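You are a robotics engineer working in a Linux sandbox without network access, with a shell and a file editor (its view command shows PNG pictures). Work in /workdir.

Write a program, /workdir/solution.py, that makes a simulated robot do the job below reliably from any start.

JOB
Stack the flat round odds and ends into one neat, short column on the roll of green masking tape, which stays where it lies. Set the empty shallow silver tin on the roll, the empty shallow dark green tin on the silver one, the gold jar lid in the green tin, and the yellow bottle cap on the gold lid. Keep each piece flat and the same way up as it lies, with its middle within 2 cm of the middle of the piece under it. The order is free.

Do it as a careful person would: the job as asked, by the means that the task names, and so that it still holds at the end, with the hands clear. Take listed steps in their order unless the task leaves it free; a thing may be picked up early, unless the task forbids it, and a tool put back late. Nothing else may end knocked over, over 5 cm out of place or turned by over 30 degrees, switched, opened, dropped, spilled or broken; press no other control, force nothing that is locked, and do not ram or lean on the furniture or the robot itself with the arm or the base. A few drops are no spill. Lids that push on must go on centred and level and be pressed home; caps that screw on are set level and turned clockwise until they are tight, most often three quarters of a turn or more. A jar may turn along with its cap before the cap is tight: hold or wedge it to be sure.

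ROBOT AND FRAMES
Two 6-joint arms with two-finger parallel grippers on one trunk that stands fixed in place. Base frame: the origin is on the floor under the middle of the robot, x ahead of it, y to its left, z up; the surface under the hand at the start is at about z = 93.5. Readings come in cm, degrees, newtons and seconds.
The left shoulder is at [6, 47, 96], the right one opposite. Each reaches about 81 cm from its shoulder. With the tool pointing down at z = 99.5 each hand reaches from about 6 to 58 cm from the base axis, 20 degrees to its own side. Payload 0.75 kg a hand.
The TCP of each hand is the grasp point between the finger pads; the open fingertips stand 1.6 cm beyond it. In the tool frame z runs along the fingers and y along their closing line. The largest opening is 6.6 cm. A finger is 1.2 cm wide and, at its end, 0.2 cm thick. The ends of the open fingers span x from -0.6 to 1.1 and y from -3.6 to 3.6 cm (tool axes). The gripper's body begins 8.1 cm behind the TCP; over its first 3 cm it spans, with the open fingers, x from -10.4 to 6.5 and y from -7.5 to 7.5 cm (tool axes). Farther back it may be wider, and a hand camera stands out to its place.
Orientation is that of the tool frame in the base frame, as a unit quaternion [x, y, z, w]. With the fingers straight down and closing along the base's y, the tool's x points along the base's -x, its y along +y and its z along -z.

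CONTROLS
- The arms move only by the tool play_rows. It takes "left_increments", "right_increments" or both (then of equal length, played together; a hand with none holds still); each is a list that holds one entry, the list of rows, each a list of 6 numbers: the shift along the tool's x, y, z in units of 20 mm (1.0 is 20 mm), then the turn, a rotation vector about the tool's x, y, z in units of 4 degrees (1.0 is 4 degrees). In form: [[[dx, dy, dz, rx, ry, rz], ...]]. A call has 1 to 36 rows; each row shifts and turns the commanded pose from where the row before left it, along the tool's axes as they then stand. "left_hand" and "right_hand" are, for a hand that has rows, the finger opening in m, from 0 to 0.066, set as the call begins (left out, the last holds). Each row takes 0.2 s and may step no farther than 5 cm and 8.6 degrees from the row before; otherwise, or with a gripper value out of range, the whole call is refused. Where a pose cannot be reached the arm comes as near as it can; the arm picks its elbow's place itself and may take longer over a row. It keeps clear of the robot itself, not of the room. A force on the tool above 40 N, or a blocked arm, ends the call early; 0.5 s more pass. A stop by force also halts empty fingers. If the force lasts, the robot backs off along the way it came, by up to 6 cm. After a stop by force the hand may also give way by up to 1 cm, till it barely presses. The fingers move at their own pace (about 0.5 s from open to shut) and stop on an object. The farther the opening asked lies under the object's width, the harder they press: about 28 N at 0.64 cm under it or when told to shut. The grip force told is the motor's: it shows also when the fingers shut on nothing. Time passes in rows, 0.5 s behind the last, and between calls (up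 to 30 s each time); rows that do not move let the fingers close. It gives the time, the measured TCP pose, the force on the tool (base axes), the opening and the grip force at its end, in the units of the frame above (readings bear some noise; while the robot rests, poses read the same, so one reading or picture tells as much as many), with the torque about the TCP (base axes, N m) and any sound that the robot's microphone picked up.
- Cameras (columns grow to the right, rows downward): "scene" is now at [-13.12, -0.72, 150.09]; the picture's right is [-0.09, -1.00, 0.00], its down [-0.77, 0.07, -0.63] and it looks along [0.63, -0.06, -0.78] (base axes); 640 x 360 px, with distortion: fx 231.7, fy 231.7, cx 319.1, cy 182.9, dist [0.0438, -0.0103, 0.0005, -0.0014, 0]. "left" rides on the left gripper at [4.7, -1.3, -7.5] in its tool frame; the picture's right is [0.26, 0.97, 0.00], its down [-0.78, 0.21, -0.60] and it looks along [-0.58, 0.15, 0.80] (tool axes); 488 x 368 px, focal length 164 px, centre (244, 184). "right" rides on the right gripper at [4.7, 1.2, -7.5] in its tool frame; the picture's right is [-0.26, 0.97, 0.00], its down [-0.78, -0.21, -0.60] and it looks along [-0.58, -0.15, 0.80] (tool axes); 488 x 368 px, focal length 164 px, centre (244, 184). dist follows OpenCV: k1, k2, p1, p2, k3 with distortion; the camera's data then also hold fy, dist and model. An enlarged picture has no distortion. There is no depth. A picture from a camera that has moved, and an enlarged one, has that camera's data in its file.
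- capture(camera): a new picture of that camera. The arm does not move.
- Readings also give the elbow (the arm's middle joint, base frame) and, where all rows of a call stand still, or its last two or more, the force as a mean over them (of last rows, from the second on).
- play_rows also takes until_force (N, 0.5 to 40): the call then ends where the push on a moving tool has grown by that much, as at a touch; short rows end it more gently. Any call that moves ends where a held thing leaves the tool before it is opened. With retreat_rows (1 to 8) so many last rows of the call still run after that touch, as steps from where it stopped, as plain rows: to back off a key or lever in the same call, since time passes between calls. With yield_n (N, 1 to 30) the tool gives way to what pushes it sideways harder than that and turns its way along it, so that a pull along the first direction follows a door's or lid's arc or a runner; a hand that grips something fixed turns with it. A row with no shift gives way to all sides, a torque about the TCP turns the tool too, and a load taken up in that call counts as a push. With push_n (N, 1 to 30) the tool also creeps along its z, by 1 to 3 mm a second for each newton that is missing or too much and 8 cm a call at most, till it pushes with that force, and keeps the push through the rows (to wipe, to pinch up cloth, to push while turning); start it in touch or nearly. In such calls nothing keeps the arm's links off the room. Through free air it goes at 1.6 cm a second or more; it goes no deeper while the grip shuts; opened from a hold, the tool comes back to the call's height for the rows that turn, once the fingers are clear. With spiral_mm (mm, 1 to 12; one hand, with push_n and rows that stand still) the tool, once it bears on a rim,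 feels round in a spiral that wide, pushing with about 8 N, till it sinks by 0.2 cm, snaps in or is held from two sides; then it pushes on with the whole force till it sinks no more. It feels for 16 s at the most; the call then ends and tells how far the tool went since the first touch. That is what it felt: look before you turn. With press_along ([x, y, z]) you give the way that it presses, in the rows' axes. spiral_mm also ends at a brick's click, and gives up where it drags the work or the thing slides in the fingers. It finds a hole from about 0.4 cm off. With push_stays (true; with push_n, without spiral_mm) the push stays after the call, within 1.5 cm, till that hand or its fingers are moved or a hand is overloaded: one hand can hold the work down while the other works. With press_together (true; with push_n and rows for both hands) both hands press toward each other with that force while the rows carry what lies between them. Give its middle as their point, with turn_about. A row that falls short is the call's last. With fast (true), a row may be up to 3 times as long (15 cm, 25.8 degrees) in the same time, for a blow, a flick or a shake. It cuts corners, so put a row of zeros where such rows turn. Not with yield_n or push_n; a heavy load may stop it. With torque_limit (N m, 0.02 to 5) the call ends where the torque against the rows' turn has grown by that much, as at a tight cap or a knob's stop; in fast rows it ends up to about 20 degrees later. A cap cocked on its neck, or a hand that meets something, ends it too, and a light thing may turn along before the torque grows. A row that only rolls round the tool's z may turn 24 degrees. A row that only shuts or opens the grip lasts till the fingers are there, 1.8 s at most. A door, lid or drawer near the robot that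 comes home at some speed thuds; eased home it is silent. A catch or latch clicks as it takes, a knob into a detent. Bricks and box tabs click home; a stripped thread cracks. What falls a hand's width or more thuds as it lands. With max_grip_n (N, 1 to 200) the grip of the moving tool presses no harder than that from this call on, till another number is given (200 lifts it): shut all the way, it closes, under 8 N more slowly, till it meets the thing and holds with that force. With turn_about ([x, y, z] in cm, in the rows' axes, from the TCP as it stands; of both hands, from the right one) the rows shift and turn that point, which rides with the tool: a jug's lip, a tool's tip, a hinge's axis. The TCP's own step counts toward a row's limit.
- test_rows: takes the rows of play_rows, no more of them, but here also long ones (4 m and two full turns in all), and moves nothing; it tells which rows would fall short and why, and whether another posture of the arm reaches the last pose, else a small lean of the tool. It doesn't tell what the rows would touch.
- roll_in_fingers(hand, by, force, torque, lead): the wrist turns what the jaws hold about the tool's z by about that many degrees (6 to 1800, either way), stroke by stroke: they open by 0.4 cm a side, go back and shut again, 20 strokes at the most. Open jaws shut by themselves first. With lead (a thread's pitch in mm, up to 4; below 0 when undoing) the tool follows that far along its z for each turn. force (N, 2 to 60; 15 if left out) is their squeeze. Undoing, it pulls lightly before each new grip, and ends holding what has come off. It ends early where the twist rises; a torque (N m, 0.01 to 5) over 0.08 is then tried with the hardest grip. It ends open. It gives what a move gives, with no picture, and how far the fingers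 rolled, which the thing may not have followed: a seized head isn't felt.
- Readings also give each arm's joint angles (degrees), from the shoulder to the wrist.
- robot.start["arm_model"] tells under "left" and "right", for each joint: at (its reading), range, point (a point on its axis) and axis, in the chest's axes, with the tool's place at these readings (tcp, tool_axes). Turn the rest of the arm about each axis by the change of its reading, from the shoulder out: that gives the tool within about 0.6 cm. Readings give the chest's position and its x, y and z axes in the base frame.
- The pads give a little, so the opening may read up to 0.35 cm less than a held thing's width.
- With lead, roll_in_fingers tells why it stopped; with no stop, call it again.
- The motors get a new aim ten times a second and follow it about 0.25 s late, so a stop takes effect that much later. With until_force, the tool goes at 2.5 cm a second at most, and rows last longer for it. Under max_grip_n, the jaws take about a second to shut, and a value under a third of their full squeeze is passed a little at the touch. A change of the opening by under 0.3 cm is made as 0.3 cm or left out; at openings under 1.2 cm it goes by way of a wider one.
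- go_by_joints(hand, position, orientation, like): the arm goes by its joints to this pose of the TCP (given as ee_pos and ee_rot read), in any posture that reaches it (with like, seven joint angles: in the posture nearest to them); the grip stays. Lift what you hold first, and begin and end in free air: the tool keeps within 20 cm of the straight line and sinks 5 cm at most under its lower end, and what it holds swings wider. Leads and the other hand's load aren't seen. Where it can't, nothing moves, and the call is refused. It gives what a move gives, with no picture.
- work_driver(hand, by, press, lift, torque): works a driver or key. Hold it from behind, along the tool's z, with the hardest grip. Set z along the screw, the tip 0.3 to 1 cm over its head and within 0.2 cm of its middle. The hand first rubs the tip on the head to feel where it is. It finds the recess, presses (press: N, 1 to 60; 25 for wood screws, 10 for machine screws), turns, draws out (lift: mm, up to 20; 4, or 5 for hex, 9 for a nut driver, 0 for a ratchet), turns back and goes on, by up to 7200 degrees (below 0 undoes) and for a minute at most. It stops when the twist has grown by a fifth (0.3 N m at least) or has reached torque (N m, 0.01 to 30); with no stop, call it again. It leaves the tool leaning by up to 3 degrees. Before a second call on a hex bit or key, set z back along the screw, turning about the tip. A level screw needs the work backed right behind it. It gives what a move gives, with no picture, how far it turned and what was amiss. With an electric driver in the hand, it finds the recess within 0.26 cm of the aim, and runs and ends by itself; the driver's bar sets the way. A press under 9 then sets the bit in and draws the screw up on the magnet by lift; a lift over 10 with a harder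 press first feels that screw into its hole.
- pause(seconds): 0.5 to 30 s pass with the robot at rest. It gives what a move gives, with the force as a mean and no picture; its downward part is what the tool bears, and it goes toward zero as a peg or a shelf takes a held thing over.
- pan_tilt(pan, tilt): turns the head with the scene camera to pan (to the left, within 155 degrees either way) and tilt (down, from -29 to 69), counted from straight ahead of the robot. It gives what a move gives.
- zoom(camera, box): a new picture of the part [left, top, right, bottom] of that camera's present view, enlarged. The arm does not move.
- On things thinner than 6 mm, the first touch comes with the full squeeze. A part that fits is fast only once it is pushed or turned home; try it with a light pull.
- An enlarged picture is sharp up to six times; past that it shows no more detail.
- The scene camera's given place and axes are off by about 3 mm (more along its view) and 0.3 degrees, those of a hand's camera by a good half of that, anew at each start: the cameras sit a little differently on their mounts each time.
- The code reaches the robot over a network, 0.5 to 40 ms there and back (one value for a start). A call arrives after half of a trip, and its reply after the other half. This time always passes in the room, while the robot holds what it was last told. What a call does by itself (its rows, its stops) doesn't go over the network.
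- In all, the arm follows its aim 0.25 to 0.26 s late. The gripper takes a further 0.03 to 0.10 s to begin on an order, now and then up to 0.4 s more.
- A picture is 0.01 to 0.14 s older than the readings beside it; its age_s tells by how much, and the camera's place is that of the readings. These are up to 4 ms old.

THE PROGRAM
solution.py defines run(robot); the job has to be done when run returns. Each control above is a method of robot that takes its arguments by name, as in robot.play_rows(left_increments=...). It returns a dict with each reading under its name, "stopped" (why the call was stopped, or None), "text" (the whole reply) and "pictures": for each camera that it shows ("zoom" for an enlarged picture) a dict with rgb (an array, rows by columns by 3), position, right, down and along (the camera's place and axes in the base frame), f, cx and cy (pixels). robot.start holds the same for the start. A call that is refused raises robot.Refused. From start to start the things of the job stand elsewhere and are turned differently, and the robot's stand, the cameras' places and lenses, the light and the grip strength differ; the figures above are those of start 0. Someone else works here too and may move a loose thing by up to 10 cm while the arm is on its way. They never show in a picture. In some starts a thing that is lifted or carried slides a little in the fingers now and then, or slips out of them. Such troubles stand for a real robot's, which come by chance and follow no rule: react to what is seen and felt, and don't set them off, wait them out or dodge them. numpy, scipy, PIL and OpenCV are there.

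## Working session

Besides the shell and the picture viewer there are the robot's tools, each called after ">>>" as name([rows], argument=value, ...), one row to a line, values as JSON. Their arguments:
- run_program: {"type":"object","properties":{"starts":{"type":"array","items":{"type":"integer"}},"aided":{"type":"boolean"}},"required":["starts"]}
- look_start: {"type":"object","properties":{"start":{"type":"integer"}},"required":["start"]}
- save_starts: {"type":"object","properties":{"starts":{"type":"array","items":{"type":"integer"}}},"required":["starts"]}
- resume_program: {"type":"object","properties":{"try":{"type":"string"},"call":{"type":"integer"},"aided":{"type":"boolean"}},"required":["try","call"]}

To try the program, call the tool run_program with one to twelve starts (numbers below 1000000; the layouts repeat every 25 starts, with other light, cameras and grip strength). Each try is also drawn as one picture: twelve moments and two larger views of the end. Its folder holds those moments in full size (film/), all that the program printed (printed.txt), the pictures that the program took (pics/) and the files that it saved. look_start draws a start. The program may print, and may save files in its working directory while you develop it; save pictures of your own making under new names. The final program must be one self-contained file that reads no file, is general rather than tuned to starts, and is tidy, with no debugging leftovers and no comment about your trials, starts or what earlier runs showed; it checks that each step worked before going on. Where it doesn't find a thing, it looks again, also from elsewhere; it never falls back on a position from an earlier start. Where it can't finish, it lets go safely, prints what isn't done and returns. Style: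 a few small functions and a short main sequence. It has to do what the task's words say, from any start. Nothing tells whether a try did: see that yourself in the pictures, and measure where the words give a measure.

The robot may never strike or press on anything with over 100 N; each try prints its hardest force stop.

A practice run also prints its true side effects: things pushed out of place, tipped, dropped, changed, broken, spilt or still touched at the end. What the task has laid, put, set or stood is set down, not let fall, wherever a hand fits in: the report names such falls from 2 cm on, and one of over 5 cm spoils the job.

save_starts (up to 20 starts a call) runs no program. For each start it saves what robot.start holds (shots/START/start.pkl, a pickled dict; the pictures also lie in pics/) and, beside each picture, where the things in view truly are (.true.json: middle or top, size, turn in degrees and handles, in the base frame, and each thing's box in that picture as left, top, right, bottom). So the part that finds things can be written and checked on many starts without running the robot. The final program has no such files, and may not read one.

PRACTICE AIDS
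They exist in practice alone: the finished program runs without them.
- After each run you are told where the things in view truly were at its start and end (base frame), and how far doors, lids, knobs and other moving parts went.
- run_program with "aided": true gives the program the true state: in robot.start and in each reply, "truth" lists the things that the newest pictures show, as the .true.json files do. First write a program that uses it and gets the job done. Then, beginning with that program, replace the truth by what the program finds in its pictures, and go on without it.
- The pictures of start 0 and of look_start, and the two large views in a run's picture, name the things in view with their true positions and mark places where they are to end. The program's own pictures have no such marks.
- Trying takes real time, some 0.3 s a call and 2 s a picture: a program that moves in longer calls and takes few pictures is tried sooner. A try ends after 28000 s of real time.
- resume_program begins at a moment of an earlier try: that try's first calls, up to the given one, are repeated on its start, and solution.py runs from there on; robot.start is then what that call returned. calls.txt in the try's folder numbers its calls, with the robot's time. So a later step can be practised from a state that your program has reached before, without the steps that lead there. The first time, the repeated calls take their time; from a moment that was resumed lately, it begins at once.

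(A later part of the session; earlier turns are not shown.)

View /workdir/view/a.png

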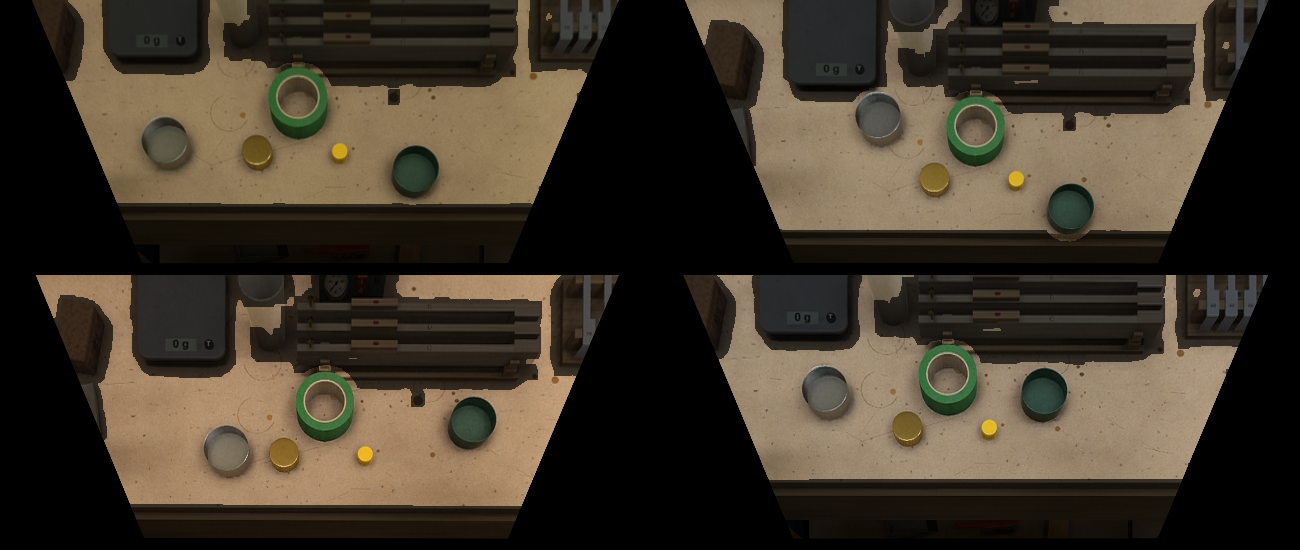

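```bash
cd /workdir && cat core.py
```

```text
"""Stack the silver tin, the green tin, the jar lid and the bottle cap on the roll of tape.

The head camera finds the pieces and checks the column. The hand cameras fit the pieces' rims to
tell where a hand truly is and how a piece sits in its fingers. Lengths are in cm; a pose is a
4 x 4 matrix, and a piece's pose has its origin in the middle of its foot and z along its axis.
"""
from collections import namedtuple

import cv2
import numpy as np
from scipy.spatial.transform import Rotation

TABLE = 93.5
UP = np.array([0.0, 0.0, 1.0])

# deck: height of the face that closes the piece; seat: height at which the next piece rests;
# rings: (radius, height) of its visible edges; tint and spread: its colour against the bench's;
# opening, squeeze and tips: finger gap, grip force and fingertip height for taking it.
Kind = namedtuple("Kind", "radius height deck seat rings tint spread opening squeeze tips")
KINDS = {
    "tape": Kind(5.55, 2.5, 2.5, 2.5, [(5.59, 2.5), (4.16, 2.52), (3.76, 2.51), (5.58, 0.15)],
                 (-0.45, -0.60, 0.28), (0.35, 0.20, 0.14), None, None, None),
    "silver tin": Kind(4.30, 2.0, 0.4, 2.0, [(4.30, 2.03), (4.27, 0.42), (4.33, 0.17)],
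                       (-0.38, -0.13, -0.12), (0.35, 0.07, 0.08), 3.0, 200, 0.75),
    "green tin": Kind(4.30, 2.0, 0.4, 0.4, [(4.30, 2.0), (4.25, 0.43), (4.31, 0.22)],
                      (-0.85, -0.43, -0.05), (0.45, 0.15, 0.14), 3.0, 200, 0.75),
    "jar lid": Kind(2.84, 1.5, 1.5, 1.5, [(2.84, 1.52), (2.89, 0.18)],
                    (-0.48, 0.08, 0.62), (0.35, 0.10, 0.25), 6.6, 15, 0.5),
    "bottle cap": Kind(1.52, 1.25, 1.25, None, [(1.53, 1.26), (1.54, 0.06)],
                       (-0.05, 0.02, 1.00), (0.30, 0.14, 0.45), 5.5, 12, 0.35),
}
COLUMN = list(KINDS)
TINS = ("silver tin", "green tin")

# One finger in tool axes, y counted outward from its face at the tip.
FINGER_EDGES = np.array([[(0.81, 0.16, 1.51), (1.53, 1.6, -1.89)],
                         [(-0.27, 0.04, 1.41), (-2.12, 0.55, -4.09)],
                         [(-0.02, 0.0, 1.58), (0.68, 0.03, 1.65)]])
FINGER_BLADE = np.array([(-0.15, 0, 1.6), (0.8, 0, 1.6), (0.8, 0.2, 1.6), (-0.15, 0.2, 1.6),
                         (1.95, 2.5, -3.9), (1.95, 0.55, -3.9), (-2.3, 0.6, -5), (-2.3, 2.8, -5)])
FINGER_ROOT = np.array([(x, y, z) for y in (0.7, 2.9) for x, z in
                        [(1.95, -3.9), (2.6, -4.7), (2.65, -5.4), (1.9, -7), (-1.9, -5.6), (-1.9, -7)]])
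PINCH = np.array([0.33, 0.0, 1.3])
TIP_CORNER = np.array([0.8, 0.0, 1.6])

MAP_X, MAP_Y, MAP_STEP = (15.0, 70.0), (-65.0, 65.0), 0.2
SEEN = 0.3          # least edge agreement of a piece that counts as seen
NEAT = 1.0          # largest offset accepted between two pieces of the column
FLAT = 5.0          # largest tilt accepted, degrees


class Retry(Exception):
    """A step did not work; the scene has to be looked at again."""


# ---------------------------------------------------------------- geometry

def pose_of(position, rotation=np.eye(3)):
    pose = np.eye(4)
    pose[:3, :3], pose[:3, 3] = rotation, position
    return pose


def apply(pose, points):
    return points @ pose[:3, :3].T + pose[:3, 3]


def unit(vectors):
    return vectors / (np.linalg.norm(vectors, axis=-1, keepdims=True) + 1e-12)


def raised(pose, height):
    return pose_of(height * UP) @ pose


def motion(step, pivot):
    """The rigid motion of a shift step[:3] and a turn step[3:] about the pivot."""
    turn = Rotation.from_rotvec(step[3:]).as_matrix()
    return pose_of(pivot + step[:3] - turn @ pivot, turn)


def tool_axes(yaw, pitch):
    """Fingers down, then tilted by pitch toward the heading yaw (degrees)."""
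    return Rotation.from_euler("ZY", [yaw, 180 - pitch], degrees=True).as_matrix()


def tilt(pose):
    return np.degrees(np.arccos(np.clip(pose[2, 2], -1, 1)))


def offset(a, b):
    return np.linalg.norm(a[:2, 3] - b[:2, 3])


def circle(count):
    angles = np.arange(count) * 2 * np.pi / count
    return np.column_stack([np.cos(angles), np.sin(angles), np.zeros(count)])


def both_fingers(points, opening):
    return [(points + [0, opening / 2, 0]) * [1, side, 1] for side in (-1, 1)]


def hidden_by(name, pose, points, eye):
    """Which points the piece's wall or deck hides from the eye."""
    kind, inverse = KINDS[name], np.linalg.inv(pose)
    start = apply(inverse, points)
    ray = unit(apply(inverse, eye) - start)
    a = (ray[:, :2] ** 2).sum(1) + 1e-9
    b = (start[:, :2] * ray[:, :2]).sum(1)
    square = b * b - a * ((start[:, :2] ** 2).sum(1) - kind.radius ** 2)
    run = (kind.deck - start[:, 2]) / (ray[:, 2] + 1e-9)
    hidden = (run > 0.05) & (np.linalg.norm(start[:, :2] + run[:, None] * ray[:, :2], axis=1) < kind.radius)
    for sign, least in ((-1, 0.3), (1, 0.0)):
        run = (-b + sign * np.sqrt(np.abs(square))) / a
        height = start[:, 2] + run * ray[:, 2]
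        hidden |= (square > 0) & (run > least) & (height > 0) & (height < kind.height - 0.03)
    return hidden


# ---------------------------------------------------------------- fitting outlines to a picture

def camera_pose(picture):
    return pose_of(picture["position"], np.column_stack([picture[k] for k in ("right", "down", "along")]))


class View:
    """A picture with its camera's pose and its edge maps."""

    def __init__(self, picture):
        self.rgb, self.focal = picture["rgb"], picture["f"]
        self.centre = np.array([picture["cx"], picture["cy"]])
        self.pose = camera_pose(picture)
        self.mask = np.zeros(self.rgb.shape[:2], np.uint8)
        smooth = cv2.GaussianBlur(self.rgb.astype(np.float32), (0, 0), 0.8)
        red, green, blue = cv2.split(smooth)
        total = red + green + blue + 60
        self.shades = np.dstack([np.log(total), 6 * (red - green) / total, 4 * (green - blue) / total])
        soft = cv2.GaussianBlur(self.shades, (0, 0), 1.0)
        gx, gy = cv2.Sobel(soft, cv2.CV_32F, 1, 0) / 8, cv2.Sobel(soft, cv2.CV_32F, 0, 1) / 8
        xx, xy, yy = (gx * gx).sum(2), (gx * gy).sum(2), (gy * gy).sum(2)
        self.grain = np.dstack([xx - yy, 2 * xy]) / (xx + yy + 0.025 ** 2)[..., None]

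    def project(self, points):
        local = (points - self.pose[:3, 3]) @ self.pose[:3, :3]
        return self.centre + self.focal * local[..., :2] / np.maximum(local[..., 2:], 0.01)

    def normals(self, points, tangents):
        along = unit(self.project(points + 0.01 * tangents) - self.project(points))
        return np.stack([along[..., 1], -along[..., 0]], -1)

    def shows(self, points):
        pixels = self.project(points)
        inside = ((pixels > 3) & (pixels < np.array(self.mask.shape[::-1]) - 3)).all(1)
        inside[inside] = self.mask[tuple(pixels[inside].astype(int).T[::-1])] == 0
        return inside

    def outline(self, things, blockers):
        """Points and tangents of those edges of the things that no blocker hides."""
        eye, points, tangents = self.pose[:3, 3], [], []
        for name, pose in things.items():
            kind, local_eye = KINDS[name], apply(np.linalg.inv(pose), eye)
            scale = self.focal / np.linalg.norm(local_eye)
            for radius, height in kind.rings:
                spokes = circle(int(np.clip(1.5 * radius * scale, 16, 90)))
                points.append(apply(pose, radius * spokes + height * UP))
                tangents.append(np.cross(UP, spokes) @ pose[:3, :3].T)
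            ratio = kind.radius / (np.linalg.norm(local_eye[:2]) + 1e-9)
            for sign in (-1, 1) if ratio < 0.8 else ():
                angle = np.arctan2(local_eye[1], local_eye[0]) + sign * np.arccos(ratio)
                flank = (kind.radius + 0.03) * np.array([np.cos(angle), np.sin(angle), 0])
                points.append(apply(pose, flank + np.outer([0.3, 0.5, 0.7], kind.height * UP)))
                tangents.append(np.tile(pose[:3, 2], (3, 1)))
        points, tangents = np.vstack(points), np.vstack(tangents)
        keep = self.shows(points)
        for name, pose in {**blockers, **things}.items():
            keep &= ~hidden_by(name, pose, points, eye)
        return points[keep], tangents[keep]

    def nearest_edges(self, points, tangents, reach):
        """For each point, how many pixels off the best edge within reach lies, and its weight."""
        steps = np.arange(-reach - 0.75, reach + 0.76, 0.25)
        profile = sample(self.shades, self.project(points)[:, None]
                         + steps[:, None] * self.normals(points, tangents)[:, None])
        contrast, steps = np.linalg.norm(profile[:, 6:] - profile[:, :-6], axis=2), steps[3:-3]
        peaks = (contrast[:, 1:-1] >= contrast[:, :-2]) & (contrast[:, 1:-1] > contrast[:, 2:])
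        contrast, steps = contrast[:, 1:-1], steps[1:-1]
        weight = peaks * contrast / (contrast + 0.1) * np.exp(-0.5 * (steps / reach) ** 2)
        return steps[weight.argmax(1)], weight.max(1)

    def support(self, points, tangents):
        """For each point, 0 to 1 for how well an edge of the right direction passes through it."""
        if len(points) == 0:
            return np.zeros(0)
        miss, weight = self.nearest_edges(points, tangents, 2.0)
        aligned = alignment(self.grain, self.project(points)[None], self.normals(points, tangents)[None])[0]
        return np.sqrt(weight * np.clip(aligned, 0, 1)) * np.exp(-0.5 * miss ** 2)

    def agreement(self, name, pose, blockers):
        """Mean support of a piece's outline, lowered where only little of it is in view."""
        support = self.support(*self.outline({name: pose}, blockers))
        return support.sum() / max(len(support), 15)


def sample(image, pixels):
    grid = (pixels - 0.5).astype(np.float32)
    return cv2.remap(image, grid[..., 0], grid[..., 1], cv2.INTER_LINEAR)


def alignment(grain, pixels, normals):
    values, nx, ny = sample(grain, pixels), normals[..., 0], normals[..., 1]
    return values[..., 0] * (nx * nx - ny * ny) + values[..., 1] * 2 * nx * ny


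def refine(view, edges, step, pivot, sigma):
    """Pull the outline edges(motion) onto the picture's edges; gives its support and the step."""
    for reach in (5, 4, 3, 2, 2, 1.5):
        points, tangents = edges(motion(step, pivot))
        if len(points) < 10:
            return 0.0, step
        miss, weight = view.nearest_edges(points, tangents, reach)
        pixels, normals = view.project(points), view.normals(points, tangents)
        nudges = [*np.eye(3), *(np.cross(axis, points - pivot - step[:3]) for axis in np.eye(3))]
        slopes = np.column_stack([((view.project(points + 1e-3 * nudge) - pixels) * normals).sum(1) / 1e-3
                                  for nudge in nudges])
        change = np.zeros(6)
        for _ in range(4):
            trust = weight / (1 + ((miss - slopes @ change) / (0.35 * reach)) ** 2)
            change = np.linalg.solve(slopes.T @ (slopes * trust[:, None]) + np.diag(sigma ** -2),
                                     slopes.T @ (trust * miss) - step / sigma ** 2)
        step = step + change
    return view.support(*edges(motion(step, pivot))).sum() - 0.5 * ((step / sigma) ** 2).sum(), step


def search(view, edges, pivot, shift, turn):
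    """The rigid motion, of about shift cm and turn degrees, that lays edges(motion) on the picture."""
    sigma = np.concatenate([np.broadcast_to(shift, 3), np.radians(np.broadcast_to(turn, 3))]) + 1e-4
    points, tangents = edges(np.eye(4))
    if len(points) < 10:
        return np.eye(4)
    stride = 1 + len(points) // 200
    points, normals = points[::stride], view.normals(points, tangents)[::stride]
    random, seeds = np.random.default_rng(0), np.zeros((1, 6))
    grain = view.grain * (view.mask == 0)[..., None]
    for blur, spread in ((3.0, 1.2), (2.0, 0.35), (1.0, 0.12)):
        steps = np.resize(seeds, (2400, 6)) + spread * sigma * random.standard_normal((2400, 6))
        moved = (points - pivot) @ Rotation.from_rotvec(-steps[:, 3:]).as_matrix() + pivot + steps[:, None, :3]
        score = alignment(cv2.GaussianBlur(grain, (0, 0), blur), view.project(moved), normals).mean(1)
        order = np.argsort(0.002 * ((steps / sigma) ** 2).sum(1) - score)[:400]
        steps, pixels, seeds = steps[order], view.project(moved[order]), []
        while len(steps) and len(seeds) < 4 * blur:
            seeds.append(steps[0])
            apart = np.linalg.norm(pixels - pixels[0], axis=2).mean(1) > 2 * blur
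            steps, pixels = steps[apart], pixels[apart]
    fits = [refine(view, edges, seed, pivot, sigma) for seed in [np.zeros(6), *seeds]]
    return motion(max(fits, key=lambda fit: fit[0])[1], pivot)


def fit_piece(view, name, guess, blockers, shift, turn):
    """The piece's pose near the guess, and how well the picture agrees with it."""
    pivot = apply(guess, KINDS[name].height / 2 * UP)
    pose = search(view, lambda move: view.outline({name: move @ guess}, blockers), pivot, shift, turn) @ guess
    return pose, view.agreement(name, pose, blockers)


# ---------------------------------------------------------------- the head camera

def map_grid(height):
    x, y = np.meshgrid(np.arange(*MAP_X, MAP_STEP), np.arange(*MAP_Y, MAP_STEP), indexing="ij")
    return np.dstack([x, y, np.full_like(x, height)])


def tints(rgb):
    """Brightness, red against green and green against blue, as logarithms."""
    red, green, blue = np.moveaxis(np.log(rgb.astype(np.float32) + 8), -1, 0)
    return np.stack([(red + green + blue) / 3, red - green, green - blue], -1)


def ring_mean(image, inner, outer):
    span = np.arange(-int(outer / MAP_STEP), int(outer / MAP_STEP) + 1) * MAP_STEP
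    radius = np.hypot(*np.meshgrid(span, span))
    kernel = ((radius >= inner) & (radius <= outer)).astype(np.float32)
    return cv2.filter2D(image, -1, kernel / kernel.sum())


def bench_tints(view):
    """The picture's tints against those of the bench top."""
    image, grid = tints(cv2.GaussianBlur(view.rgb, (0, 0), 1.0)), map_grid(TABLE)[::3, ::3]
    grid = grid[(abs(grid[..., 0] - 40) < 8) & (abs(grid[..., 1]) < 40)]
    return image - np.median(sample(image, view.project(grid[view.shows(grid)])[None])[0], axis=0)


def likeness(view, name, height):
    """A map of how much each place looks like the middle of the piece, with its top at this height."""
    kind = KINDS[name]
    match = np.exp(-0.5 * (((bench_tints(view) - kind.tint) / kind.spread) ** 2).sum(2)).astype(np.float32)
    match = sample(match, view.project(map_grid(height)))
    inside = ring_mean(match, 4.3 if name == "tape" else 0, kind.radius - 0.2)
    return inside - 0.7 * ring_mean(match, kind.radius + 1.0, kind.radius + 2.5)


def find(view, name, level, blockers):
    """The piece lying flat with its foot at this level, or None."""
    scores = likeness(view, name, level + KINDS[name].height)
    peaks = np.argwhere((scores == cv2.dilate(scores, np.ones((21, 21)))) & (scores > 0.15))
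    fits = []
    for row, column in sorted(peaks, key=lambda peak: -scores[tuple(peak)])[:3]:
        guess = pose_of(map_grid(level)[row, column])
< truncated lines 310-393 >
...umn[below])
            above = {key: before[key] for key in COLUMN[COLUMN.index(name) + 1:]
                     if key in before and before[key][2, 3] > TABLE + 1}
            if name in self.things and offset(self.things[name], seat) > 8:
                break
            pose, agreement = fit_piece(close, name, seat, {**column, **above}, (1.2, 1.2, 0), 0)
            if agreement < SEEN:
                break
            column[name] = self.things[name] = pose
            if offset(pose, seat) > NEAT:
                break
            self.stacked += 1


# ---------------------------------------------------------------- the arms

class Arm:
    def __init__(self, robot, side):
        self.robot, self.side, self.state = robot, side, robot.start
        model = robot.start["arm_model"][side]
        shoulder, elbow, wrist = np.array(model["point"])[[1, 3, 5]]
        self.shoulder = shoulder + robot.start["chest position"]
        self.span = np.linalg.norm(elbow - shoulder) + np.linalg.norm(wrist - elbow)
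        self.hand = np.linalg.norm(model["tcp"] - wrist)
        self.aim = self.reading()       # the commanded pose
        self.error = np.eye(4)          # the true tool pose, seen from the one that is read
        self.mount = np.linalg.inv(self.aim) @ camera_pose(robot.start["pictures"][side])
        self.mount_support = 0.0
        self.held, self.in_hand = None, None
        self.parked = False

    def reading(self):
        rotation = Rotation.from_quat(self.state[f"{self.side}_ee_rot"]).as_matrix()
        return pose_of(self.state[f"{self.side}_ee_pos"], rotation)

    def pose(self):
        return self.reading() @ self.error

    def opening(self):
        return self.state[f"{self.side}_grip_width"]

    def stretch(self, pose):
        """How many cm the arm lacks to being straight at this pose."""
        return self.span - np.linalg.norm(pose[:3, 3] - self.hand * pose[:3, 2] - self.shoulder)

    def play(self, rows, **options):
        for first in range(0, len(rows), 36):
            self.state = self.robot.play_rows(**{f"{self.side}_increments": [rows[first:first + 36]]}, **options)
            if self.state["stopped"]:
                self.aim = self.reading()
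                raise Retry(f"the {self.side} arm stopped: {self.state['stopped']}")

    def steer(self, aims, pace):
        """Lead the commanded pose through the aims, pace cm a row, and let the arm settle."""
        rows = []
        for aim in aims:
            shift = aim[:3, 3] - self.aim[:3, 3]
            turn = Rotation.from_matrix(self.aim[:3, :3].T @ aim[:3, :3]).as_rotvec()
            count = int(max(np.linalg.norm(shift) / pace, np.degrees(np.linalg.norm(turn)) / 5)) + 1
            for row in range(count):
                axes = self.aim[:3, :3] @ Rotation.from_rotvec(turn * row / count).as_matrix()
                rows.append([*(shift @ axes / count / 2), *(np.degrees(turn) / count / 4)])
            self.aim = aim
        self.parked = False
        self.play(rows + [[0.0] * 6] * 3)

    def travel(self, *goals, pace=2.0):
        """Through the goals; the soft joints leave the hand up to a centimetre behind."""
        self.steer([goal @ np.linalg.inv(self.error) for goal in goals], pace)

    def nudge(self, goal):
        """Move the command by what the hand lacks to the goal, which takes up the joints' lag."""
        now = self.pose()
        self.steer([pose_of(self.aim[:3, 3] + goal[:3, 3] - now[:3, 3],
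                            goal[:3, :3] @ now[:3, :3].T @ self.aim[:3, :3])], 0.5)

    def set_fingers(self, opening, force=200):
        self.play([[0.0] * 6] * 5, max_grip_n=force, **{f"{self.side}_hand": min(opening, 6.6) / 100})

    def park(self):
        if self.parked:
            return
        home = pose_of(self.shoulder + [24, 0, 22], tool_axes(0, 0))
        now = self.reading()
        if now[2, 3] < TABLE + 13:
            clear = raised(self.aim, TABLE + 14 - self.aim[2, 3])
            while self.stretch(clear) < 1.5:
                clear[:3, 3] += 0.5 * unit((self.shoulder - clear[:3, 3]) * [1, 1, 0])
            self.steer([clear], 1.5)
        self.state = self.robot.go_by_joints(hand=self.side, position=home[:3, 3].tolist(),
                                             orientation=Rotation.from_matrix(home[:3, :3]).as_quat().tolist())
        self.aim, self.parked = home, True

    def snapshot(self):
        """The hand camera's view in tool axes, with the fingers masked."""
        view = View(self.robot.capture(camera=self.side)["pictures"][self.side])
        view.pose = self.mount
        if self.held is None:
            self.calibrate(view)
        for part in both_fingers(FINGER_BLADE, self.opening()) + both_fingers(FINGER_ROOT, self.opening()):
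            cv2.fillConvexPoly(view.mask, cv2.convexHull(view.project(part).astype(np.int32)), 1)
        view.mask = cv2.dilate(view.mask, np.ones((7, 7)))
        return view

    def calibrate(self, view):
        """Find the camera's place on the hand from the fingers' edges; the clearest picture counts."""
        lines = np.vstack(both_fingers(FINGER_EDGES, self.opening()))
        counts = [20, 24, 5] * 2
        points = np.vstack([np.linspace(a, b, count) for (a, b), count in zip(lines, counts)])
        tangents = np.repeat(unit(lines[:, 1] - lines[:, 0]), counts, axis=0)
        move = search(view, lambda move: (apply(move, points), tangents), np.zeros(3), 0.25, 0)
        support = view.support(apply(move, points), tangents).mean()
        if support > self.mount_support:
            self.mount = view.pose = np.linalg.inv(move) @ self.mount
            self.mount_support = support

    def look(self, things, rough=False):
        """Correct the held piece's place in the fingers, and the hand's pose by the things in view."""
        view, carried = self.snapshot(), {}
        if self.held:
            self.in_hand, agreement = fit_piece(view, self.held, self.in_hand, {}, 0.4, 6)
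            if agreement < SEEN:
                raise Retry(f"the {self.held} is not in the fingers")
            carried = {self.held: self.pose() @ self.in_hand}
        view.pose = self.pose() @ self.mount
        move = search(view, lambda move: view.outline({name: move @ pose for name, pose in things.items()}, carried),
                      self.pose()[:3, 3], *((0.7, 3.5) if rough else (0.25, 1.2)))
        self.error = np.linalg.inv(self.reading()) @ np.linalg.inv(move) @ self.pose()
        view.pose = self.pose() @ self.mount
        return view

    def carried(self):
        return {self.held: self.pose() @ self.in_hand} if self.held else {}


# ---------------------------------------------------------------- planning

Plan = namedtuple("Plan", "cost arm take put goal")


def grip_pose(name, piece, yaw, pitch, side):
    """The tool pose that takes a tin by its wall on one side, or another piece across its middle."""
    kind, axes = KINDS[name], tool_axes(yaw, pitch)
    position = side * (kind.radius - 0.03) * axes[:, 1] - axes @ PINCH
    position[2] = kind.tips - (axes @ TIP_CORNER)[2]
    lean = Rotation.align_vectors([piece[:3, 2]], [UP])[0].as_matrix()
    return pose_of(piece[:3, 3], lean) @ pose_of(position, axes)


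def hand_points(opening):
    blade = np.vstack([np.linspace(FINGER_BLADE[a], FINGER_BLADE[b], 6) for a, b in ((1, 5), (2, 4), (0, 6), (3, 7))])
    body = [(x, y, -8.1) for x in (-3.5, 0, 3.5) for y in np.linspace(-7.5, 7.5, 7)]
    camera = [(x, y, z) for x, z in ((5.3, -7.0), (6.6, -8.6)) for y in (-2.3, 0, 2.3)]
    return np.vstack([*both_fingers(np.vstack([blade, FINGER_ROOT]), opening), body, camera])


def clearance(points, things):
    gaps = [np.maximum(np.linalg.norm(points[:, :2] - pose[:2, 3], axis=1) - KINDS[name].radius,
                       points[:, 2] - pose[2, 3] - KINDS[name].height).min() for name, pose in things.items()]
    return min(gaps, default=np.inf)


def best_grip(arm, name, piece, pitch, side, obstacles, room):
    """The cost and tool pose of the best heading for the hand at this piece."""
    heading = np.degrees(np.arctan2(*(piece[:2, 3] - arm.shoulder[:2])[::-1]))
    shape, best = hand_points(KINDS[name].opening), (np.inf, None)
    for swing in range(-90, 91, 10):
        pose = grip_pose(name, piece, heading + swing, pitch, side)
        stretch = arm.stretch(raised(pose, 4))
        if stretch < 1.0:
            continue
        points = apply(pose, shape)
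        gap = clearance(points, obstacles)
        cramped = np.clip(1.5 - map_value(room, points[points[:, 2] < TABLE + 6]), 0, None).sum()
        cost = (abs(swing) / 6 + 4 * max(3.5 - stretch, 0) ** 2 + 5 * max(2.5 - gap, 0) ** 2
                + 100 * (gap < 0.4) + min(cramped, 20))
        best = min(best, (cost, pose), key=lambda option: option[0])
    return best


def plan_move(arms, name, piece, goal, scene):
    """The best way for one arm to take the piece to the goal, or None."""
    others = {key: pose for key, pose in scene.things.items() if key != name}
    at_piece, at_goal = ({key: pose for key, pose in others.items() if offset(pose, place) > 2.5}
                         for place in (piece, goal))
    plans = []
    for arm in arms:
        for pitch in range(0, 46, 5):
            for side in (-1, 1) if name in TINS else (0,):
                take_cost, take = best_grip(arm, name, piece, pitch, side, at_piece, scene.room)
                put_cost, put = best_grip(arm, name, goal, pitch, side, at_goal, scene.room)
                if take is not None and put is not None:
                    far_side = 5 * (take[0, 3] > piece[0, 3] and side != 0)
                    plans.append(Plan(take_cost + put_cost + far_side + ((pitch - 10) / 7) ** 2, arm, take, put, goal))
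    return min(plans, key=lambda plan: plan.cost, default=None)


def plan_relay(arms, name, goal, scene):
    """A move to a bare spot of the bench from which the piece can go on to the goal, or None."""
    piece, spots = scene.things[name], map_grid(TABLE)[::10, ::10].reshape(-1, 3)
    gaps = map_value(scene.room, spots)
    for key, pose in scene.things.items():
        gaps = np.minimum(gaps, np.linalg.norm(spots[:, :2] - pose[:2, 3], axis=1) - KINDS[key].radius)
    gaps -= KINDS[name].radius
    farthest = np.max([np.linalg.norm(spots - arm.shoulder, axis=1) for arm in arms], axis=0)
    plans = []
    for index in np.argsort(farthest + 3 * np.clip(4 - gaps, 0, None) + 1000 * (gaps < 1))[:4]:
        spot = pose_of(spots[index])
        there, onward = plan_move(arms, name, piece, spot, scene), plan_move(arms, name, spot, goal, scene)
        if gaps[index] >= 1 and there and onward:
            plans.append(there._replace(cost=there.cost + onward.cost + 20))
    return min(plans, key=lambda plan: plan.cost, default=None)


def plan_step(arms, scene):
    below, name = COLUMN[scene.stacked - 1:scene.stacked + 1]
    goal = seat_of(below, scene.things[below])
    plans = [plan_move(arms, name, scene.things[name], goal, scene)]
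    if plans[0] is None or plans[0].cost > 60:
        plans.append(plan_relay(arms, name, goal, scene))
    if not any(plans):
        raise Retry(f"no arm can take the {name} to the column")
    return name, min(filter(None, plans), key=lambda plan: plan.cost)


# ---------------------------------------------------------------- taking and putting

def settle_at(arm, goal):
    """Close in on the goal until the hand is within about a millimetre of it."""
    for _ in range(3):
        miss = goal[:3, 3] - arm.pose()[:3, 3]
        if np.linalg.norm(miss[:2]) < 0.12 and miss[2] > -0.1:
            break
        target = goal.copy()
        target[2, 3] = min(goal[2, 3], arm.pose()[2, 3])
        arm.nudge(target)


def take(arm, name, grip, things):
    kind = KINDS[name]
    arm.set_fingers(kind.opening)
    above = kind.height - kind.tips
    hover = raised(grip, above + 3.5)
    high = raised(hover, max(TABLE + 14 - hover[2, 3], 0))
    while arm.stretch(high) < 1.5:
        high[:3, 3] += 0.5 * unit((arm.shoulder - high[:3, 3]) * [1, 1, 0])
    arm.travel(high, hover)
    for stage, height in enumerate((above + 2.2, above + 0.8, 0.4, 0.0)):
        view = arm.look(things, rough=stage == 0)
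        others = {key: pose for key, pose in things.items() if key != name}
        piece, agreement = fit_piece(view, name, things[name], others, (0.2, 0.2, 0), 0)
        if agreement < SEEN:
            raise Retry(f"the {name} is not where it was")
        grip = pose_of(piece[:3, 3] - things[name][:3, 3]) @ grip
        things[name] = piece
        settle_at(arm, raised(grip, height))
    arm.in_hand = np.linalg.inv(arm.pose()) @ things.pop(name)
    arm.held = name
    arm.set_fingers(0, kind.squeeze)
    arm.travel(raised(grip, 3.5), pace=0.7)
    arm.look(things)


def release_pose(arm, put, goal):
    """The tool pose near put that holds the piece level at the goal."""
    level = Rotation.align_vectors([UP], [put[:3, :3] @ arm.in_hand[:3, 2]])[0].as_matrix()
    axes = level @ put[:3, :3]
    return pose_of(goal[:3, 3] - axes @ arm.in_hand[:3, 3], axes)


def put_down(arm, put, goal, things):
    name = arm.held
    beneath = [key for key, pose in things.items() if offset(pose, goal) < 2.5]
    rim = max([things[key][2, 3] + KINDS[key].height for key in beneath], default=TABLE) - goal[2, 3]
    hover = raised(release_pose(arm, put, goal), rim + 3.0)
    hover[2, 3] = max(hover[2, 3], arm.pose()[2, 3] + 1)
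    start = arm.pose()
    start[2, 3] = hover[2, 3]
    while arm.stretch(start) < 1.0:
        start[:3, 3] += 0.5 * unit((arm.shoulder - start[:3, 3]) * [1, 1, 0])
    arm.travel(start, hover, pace=1.5)
    for stage, height in enumerate((rim + 1.5, rim + 0.6, 0.4, -0.05)):
        view = arm.look(things, rough=stage == 0)
        blockers = {**things, **arm.carried()}
        if stage == 0 and beneath and max(view.agreement(key, things[key], blockers) for key in beneath) < SEEN:
            raise Retry("the column is not where it was")
        settle_at(arm, raised(release_pose(arm, put, goal), height))
    things.update(arm.carried())
    arm.set_fingers(arm.opening() + (1.6 if name != "jar lid" else 0.6))
    arm.held = None
    arm.travel(raised(arm.pose(), 4.5), pace=0.7)


def run(robot):
    arms = [Arm(robot, side) for side in ("left", "right")]
    scene = Scene(Head(robot))
    for _ in range(10):
        try:
            for arm in arms:
                arm.park()
            scene.survey()
            if scene.stacked == len(COLUMN):
                print("The column is complete.")
                return
            name, plan = plan_step(arms, scene)
            take(plan.arm, name, plan.take, scene.things)
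            put_down(plan.arm, plan.put, plan.goal, scene.things)
        except Retry as trouble:
            print("Looking again:", trouble)
            for arm in arms:
                arm.held = None
    print("Not done:", ", ".join(COLUMN[scene.stacked:]))
```

```bash
cd /workdir && cat tail.py && ls && ls runs
```

```text
# ======== development logging
import pickle as _pk, time as _tm, traceback as _tb
np.set_printoptions(precision=2, suppress=True, linewidth=220)
_L = open('dev.txt', 'w'); _REC = []; _S = {}
def _log(*a): print(*a, file=_L, flush=True)
def _rv(P): return np.degrees(Rotation.from_matrix(P[:3, :3]).as_rotvec())
def _short(n): return n.split()[0] if 'tin' in n else n.split()[-1]
def _truth(r):
    o = {}
    for t in r.get('truth') or []:
        n = {'tin of key leads': 'silver', 'masking tape': 'tape', 'green tin': 'green'}.get(t['name'])
        if t['name'] == 'lid': n = 'lid' if max(t['size']) > 4.5 else 'cap'
        if n: o[n] = (t['centre'], t['tilt'])
    return o
def _draw(view, things, sc=2):
    im = cv2.resize(np.ascontiguousarray(view.rgb[..., ::-1]), None, fx=sc, fy=sc, interpolation=cv2.INTER_CUBIC)
    if things:
        P, T = view.outline(things, {})
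        for q, s in zip(view.project(P) * sc, view.support(P, T)):
            cv2.circle(im, (int(q[0]), int(q[1])), 1, (255, 0, 0) if s > .3 else (0, 0, 255), -1)
    return im
class _Spy:
    def __init__(s, r): s._r = r; s.n = 0; s.start = r.start; s.Refused = r.Refused; s.truth = {}; s.pic = None
    def __getattr__(s, k):
        f = getattr(s._r, k)
        def g(**kw):
            r = f(**kw); s.n += 1
            if 'truth' in r: s.truth = _truth(r)
            if r.get('pictures'): s.pic = list(r['pictures'].values())[0]
            if r.get('stopped'): _log('  STOP', s.n, r['stopped'], r['text'][:200].replace('\n', ' | '))
            if 'sound' in r.get('text', '') or 'heard' in r.get('text', ''): _log('  SOUND', s.n, [l for l in r['text'].split('\n') if 'sound' in l or 'heard' in l])
            return r
        return g
def _wrap(owner, name):
    def deco(w):
        f = owner[name] if isinstance(owner, dict) else getattr(owner, name)
        h = lambda *a, **k: w(f, *a, **k)
        if isinstance(owner, dict): owner[name] = h
        else: setattr(owner, name, h)
    return deco
@_wrap(Arm, 'look')
def _(f, arm, things, *a, **k):
    rec = dict(kind='look', side=arm.side, state={x: y for x, y in arm.state.items() if x.startswith(arm.side)}, error=arm.error.copy(), mount=arm.mount.copy(), held=arm.held, in_hand=arm.in_hand, things=dict(things), a=a, k=k)
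    try: v = f(arm, things, *a, **k)
    finally: rec.update(n=_S['r'].n, pic=_S['r'].pic, truth=_S['r'].truth); _REC.append(rec)
    al = {**things, **arm.carried()}
    ag = {_short(n): round(float(v.agreement(n, p, al)), 2) for n, p in al.items()}
    held = ''
    if arm.held:
        c = arm.carried()[arm.held]
        held = f"HELD {c[:3,3]} tilt {tilt(c):.1f} inhand {arm.in_hand[:3,3]} {arm.in_hand[:3,2]} w {arm.opening()} true {_S['r'].truth.get(_short(arm.held), '')}"
    _log(f"  look#{_S['r'].n} E {arm.error[:3,3]} {_rv(arm.error)} m {arm.mount[:3,3]} {arm.mount_support:.2f}", {n: x for n, x in ag.items() if x}, held)
    cv2.imwrite(f"d{_S['r'].n:03d}.jpg", _draw(v, al))
    return v
@_wrap(Arm, 'nudge')
def _(f, arm, goal, *a, **k):
    m = goal[:3, 3] - arm.pose()[:3, 3]; f(arm, goal, *a, **k); P = arm.pose()
    _log(f"    nudge#{_S['r'].n} {m} -> err {P[:3,3]-goal[:3,3]} {_rv(P @ np.linalg.inv(goal))} lag {arm.reading()[:3,3]-arm.aim[:3,3]} F {arm.state[arm.side+'_wrist_force']}")
@_wrap(Arm, 'set_fingers')
def _(f, arm, *a, **k):
    p = arm.pose()[:3, 3]; f(arm, *a, **k)
    _log(f"  fingers#{_S['r'].n} {np.array(a)} -> {arm.opening()} {arm.state[arm.side+'_grip_force']} moved {arm.pose()[:3,3]-p}")
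@_wrap(Head, 'zoom')
def _(f, head, *a, **k):
    v = f(head, *a, **k); _S.setdefault('views', []).append((_S['r'].n, v)); _REC.append(dict(kind='zoom', n=_S['r'].n, pic=_S['r'].pic, truth=_S['r'].truth, a=a)); return v
@_wrap(Scene, 'read')
def _(f, sc, *a, **k):
    _S['views'] = _S['views'][-1:]; _REC[-1]['before'] = dict(sc.things)
    r = f(sc, *a, **k)
    _log(f"survey#{_S['r'].n} stacked {sc.stacked}", ' '.join(f"{_short(n)} {p[:3,3]} t{tilt(p):.0f} {max(v.agreement(n,p,sc.things) for _, v in _S['views']):.2f}" for n, p in sc.things.items()))
    if _S['r'].truth: _log('   truth', _S['r'].truth)
    for n, v in _S['views']: cv2.imwrite(f"d{n:03d}.jpg", _draw(v, sc.things))
    return r
@_wrap(globals(), 'plan_step')
def _(f, *a, **k):
    name, p = f(*a, **k)
    e = lambda P: np.array([np.degrees(np.arctan2(-P[0, 1], P[1, 1])), np.degrees(np.arccos(-P[2, 2]))])
    _log(f"PLAN {name} {p.arm.side} cost {p.cost:.0f} take {p.take[:3,3]} {e(p.take)} put {p.put[:3,3]} {e(p.put)} goal {p.goal[:3,3]}")
    return name, p
@_wrap(Retry, '__init__')
def _(f, s, *a): _log('RETRY', *a); f(s, *a)
_run = run
def run(robot):
    _S['r'] = _Spy(robot); t = _tm.process_time()
    try: _run(_S['r'])
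    except BaseException: _log(_tb.format_exc()); raise
    finally:
        _log('cpu', round(_tm.process_time() - t)); _pk.dump(_REC, open('rec.pkl', 'wb'))
D.pkl
core.py
mont.py
pics
runs
shots
solution.py
start0
summ.py
t1.py
t2.py
t3.py
t4.py
t5.py
t6.py
t7.py
tail.py
view
vis.py
003_start0
004_start0
004_start11
004_start21
004_start4
005_start4
```

```bash
cd /workdir && sed -n 305,400p core.py
```

```text
    peaks = np.argwhere((scores == cv2.dilate(scores, np.ones((21, 21)))) & (scores > 0.15))
    fits = []
    for row, column in sorted(peaks, key=lambda peak: -scores[tuple(peak)])[:3]:
        guess = pose_of(map_grid(level)[row, column])
        pose, agreement = fit_piece(view, name, guess, blockers, (0.8, 0.8, 0), 0)
        if agreement > SEEN:
            fits.append((agreement + scores[row, column], pose))
    return max(fits, key=lambda fit: fit[0])[1] if fits else None


def free_room(view, things):
    """A map of the distance to the bench's edge or to anything on it other than the given things."""
    image = bench_tints(view)
    busy = cv2.GaussianBlur(np.linalg.norm(view.grain, axis=2), (0, 0), 2.5) > 0.3
    bare = ((abs(image) < (0.4, 0.06, 0.08)).all(2) & ~busy).astype(np.uint8)
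    for name, pose in things.items():
        rim = (KINDS[name].radius + 1.2) * circle(24)
        hull = view.project(apply(pose, np.vstack([rim, rim + KINDS[name].height * UP])))
        cv2.fillConvexPoly(bare, cv2.convexHull(hull.astype(np.int32)), 1)
    bare = cv2.morphologyEx(sample(bare, view.project(map_grid(TABLE))), cv2.MORPH_CLOSE, np.ones((11, 11)))
    return cv2.distanceTransform(np.pad(bare, 1), cv2.DIST_L2, 5)[1:-1, 1:-1] * MAP_STEP


def map_value(image, points):
    cells = ((points[..., :2] - [MAP_X[0], MAP_Y[0]]) / MAP_STEP).round().astype(int)
    cells = np.clip(cells, 0, np.array(image.shape) - 1)
    return image[cells[..., 0], cells[..., 1]]


class Head:
    def __init__(self, robot):
        self.robot, self.wide = robot, None

    def turn(self, pan):
        self.robot.pan_tilt(pan=pan, tilt=46)
        self.robot.pause(seconds=0.5)
        self.wide = View(self.robot.capture(camera="scene")["pictures"]["scene"])

    def zoom(self, pixel, half_angle):
        size = np.array(self.wide.mask.shape[::-1])
        half = np.minimum(self.wide.focal * np.tan(np.radians(half_angle)) * size / size[0], size / 2)
        pixel = np.clip(pixel, half, size - half)
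        box = [int(round(value)) for value in (*(pixel - half), *(pixel + half))]
        return View(self.robot.zoom(camera="scene", box=box)["pictures"]["zoom"])

    def overview(self):
        return self.zoom(self.wide.centre, 39)

    def close_up(self, point):
        return self.zoom(self.wide.project(point), 12)


def seat_of(name, pose):
    """Where the next piece belongs on this one."""
    return pose_of(pose[:3, 3] + KINDS[name].seat * UP)


class Scene:
    """What the head camera last saw: the pieces' poses, how many are stacked, and the free room."""

    def __init__(self, head):
        self.head, self.things, self.stacked, self.room = head, {}, 0, None

    def survey(self):
        for pan in (0, 20, -20):
            self.head.turn(pan)
            self.read(self.head.overview())
            if self.stacked == len(COLUMN) or (self.stacked and COLUMN[self.stacked] in self.things):
                return
        raise Retry(f"the {COLUMN[self.stacked]} is not to be seen")

    def read(self, view):
        before, things = self.things, {}
        for name in COLUMN:
            pose = find(view, name, TABLE, {})
            if pose is not None:
                things[name] = pose
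        self.things, self.stacked = things, 0
        if "tape" in things:
            self.read_column(before)
        self.room = free_room(view, self.things)

    def read_column(self, before):
        close = self.head.close_up(self.things["tape"][:3, 3] + 3.5 * UP)
        column = {"tape": self.things["tape"]}
        self.stacked = 1
        for below, name in zip(COLUMN, COLUMN[1:]):
            seat = seat_of(below, column[below])
            above = {key: before[key] for key in COLUMN[COLUMN.index(name) + 1:]
                     if key in before and before[key][2, 3] > TABLE + 1}
            if name in self.things and offset(self.things[name], seat) > 8:
                break
            pose, agreement = fit_piece(close, name, seat, {**column, **above}, (1.2, 1.2, 0), 0)
            if agreement < SEEN:
                break
            column[name] = self.things[name] = pose
```

```bash
cd /workdir && cat core.py tail.py > solution.py && python3 -c "import solution"
```

```text
(no output)
```

>>> run_program(starts=[4], aided=true)

```text
start 4: the program ran to its end; ended at 226 s after 158 calls; force stops 0; side effects: none; picture: runs/006_start4/film.png
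truly, at the start (base frame, cm): tin of key leads middle [44.5, 18.9, 94.5], turned 81.0 degrees; masking tape middle [42.0, 0.0, 94.7], turned -90.0 degrees; green tin middle [27.1, -18.5, 94.5], turned 85.0 degrees; lid middle [33.0, 8.0, 94.2], turned -90.0 degrees; lid middle [33.0, -8.0, 94.1], turned -90.0 degrees; loose bare key middle [50.5, -17.3, 97.3], turned -90.0 degrees; loose bare key middle [53.8, -17.3, 97.3], turned -90.0 degrees; mixing cup middle [57.0, 11.0, 97.8], turned -90.0 degrees; kitchen scale tare button middle [53.4, 22.5, 95.4], slid to -0.0 (shut 0.0, open 0.2); key cradle middle [53.8, -18.5, 95.1], turned -90.0 degrees; loose bare key middle [57.1, -17.3, 97.3], turned -90.0 degrees; glue pot switch middle [61.4, -6.7, 98.2], turned to -14.0 degrees (shut -14.0, open 14.0); kitchen scale middle [62.0, 28.0, 94.4], turned -90.0 degrees
truly, at the end (base frame, cm): tin of key leads middle [42.1, 0.0, 97.0], turned 69.0 degrees; masking tape middle [42.0, 0.0, 94.7], turned -90.0 degrees; green tin middle [42.0, 0.1, 99.0], turned 80.0 degrees; lid middle [33.0, 8.0, 94.2], turned -90.0 degrees; lid middle [33.0, -8.0, 94.1], turned -90.0 degrees; jar of glue pearls middle [70.1, 11.7, 98.9], turned -32.0 degrees; mixing cup middle [56.7, 11.1, 97.8], turned -91.0 degrees; glue pot liner middle [72.5, -5.0, 105.6], turned -90.0 degrees; electric glue pot middle [70.7, -5.0, 99.7], turned -90.0 degrees; glue pot switch middle [61.4, -6.7, 98.2], turned to -14.0 degrees (shut -14.0, open 14.0); kitchen scale middle [62.0, 28.0, 94.4], turned -90.0 degrees; glue pot cord middle [87.2, 2.7, 98.6]; glue pot plug middle [91.3, 7.0, 110.5], turned -90.0 degrees; water bottle middle [86.9, 25.7, 104.1], turned -26.0 degrees; loose bare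 key middle [57.1, -17.3, 97.3], turned -90.0 degrees; loose bare key middle [53.8, -17.3, 97.3], turned -90.0 degrees
truly, parts that move: kitchen scale tare button slides from 0 (shut) to 2 (open) mm: -0 at the start, -0 to -0 on the way, -0 at the end; glue pot switch turns from -14 (shut) to 14 (open) degrees: -14 at the start, -14 to -14 on the way, -14 at the end; jacket thermometer needle turns from 0 (shut) to 270 (open) degrees: 0 at the start, 0 to 0 on the way, 0 at the end
Looking again: the silver tin is not where it was
Looking again: the silver tin is not where it was
Looking again: the silver tin is not where it was
Looking again: the silver tin is not where it was
Looking again: the silver tin is not where it was
Looking again: the silver tin is not where it was
Looking again: the silver tin is not where it was
Looking again: the silver tin is not where it was
Not done: silver tin, green tin, jar lid, bottle cap
```

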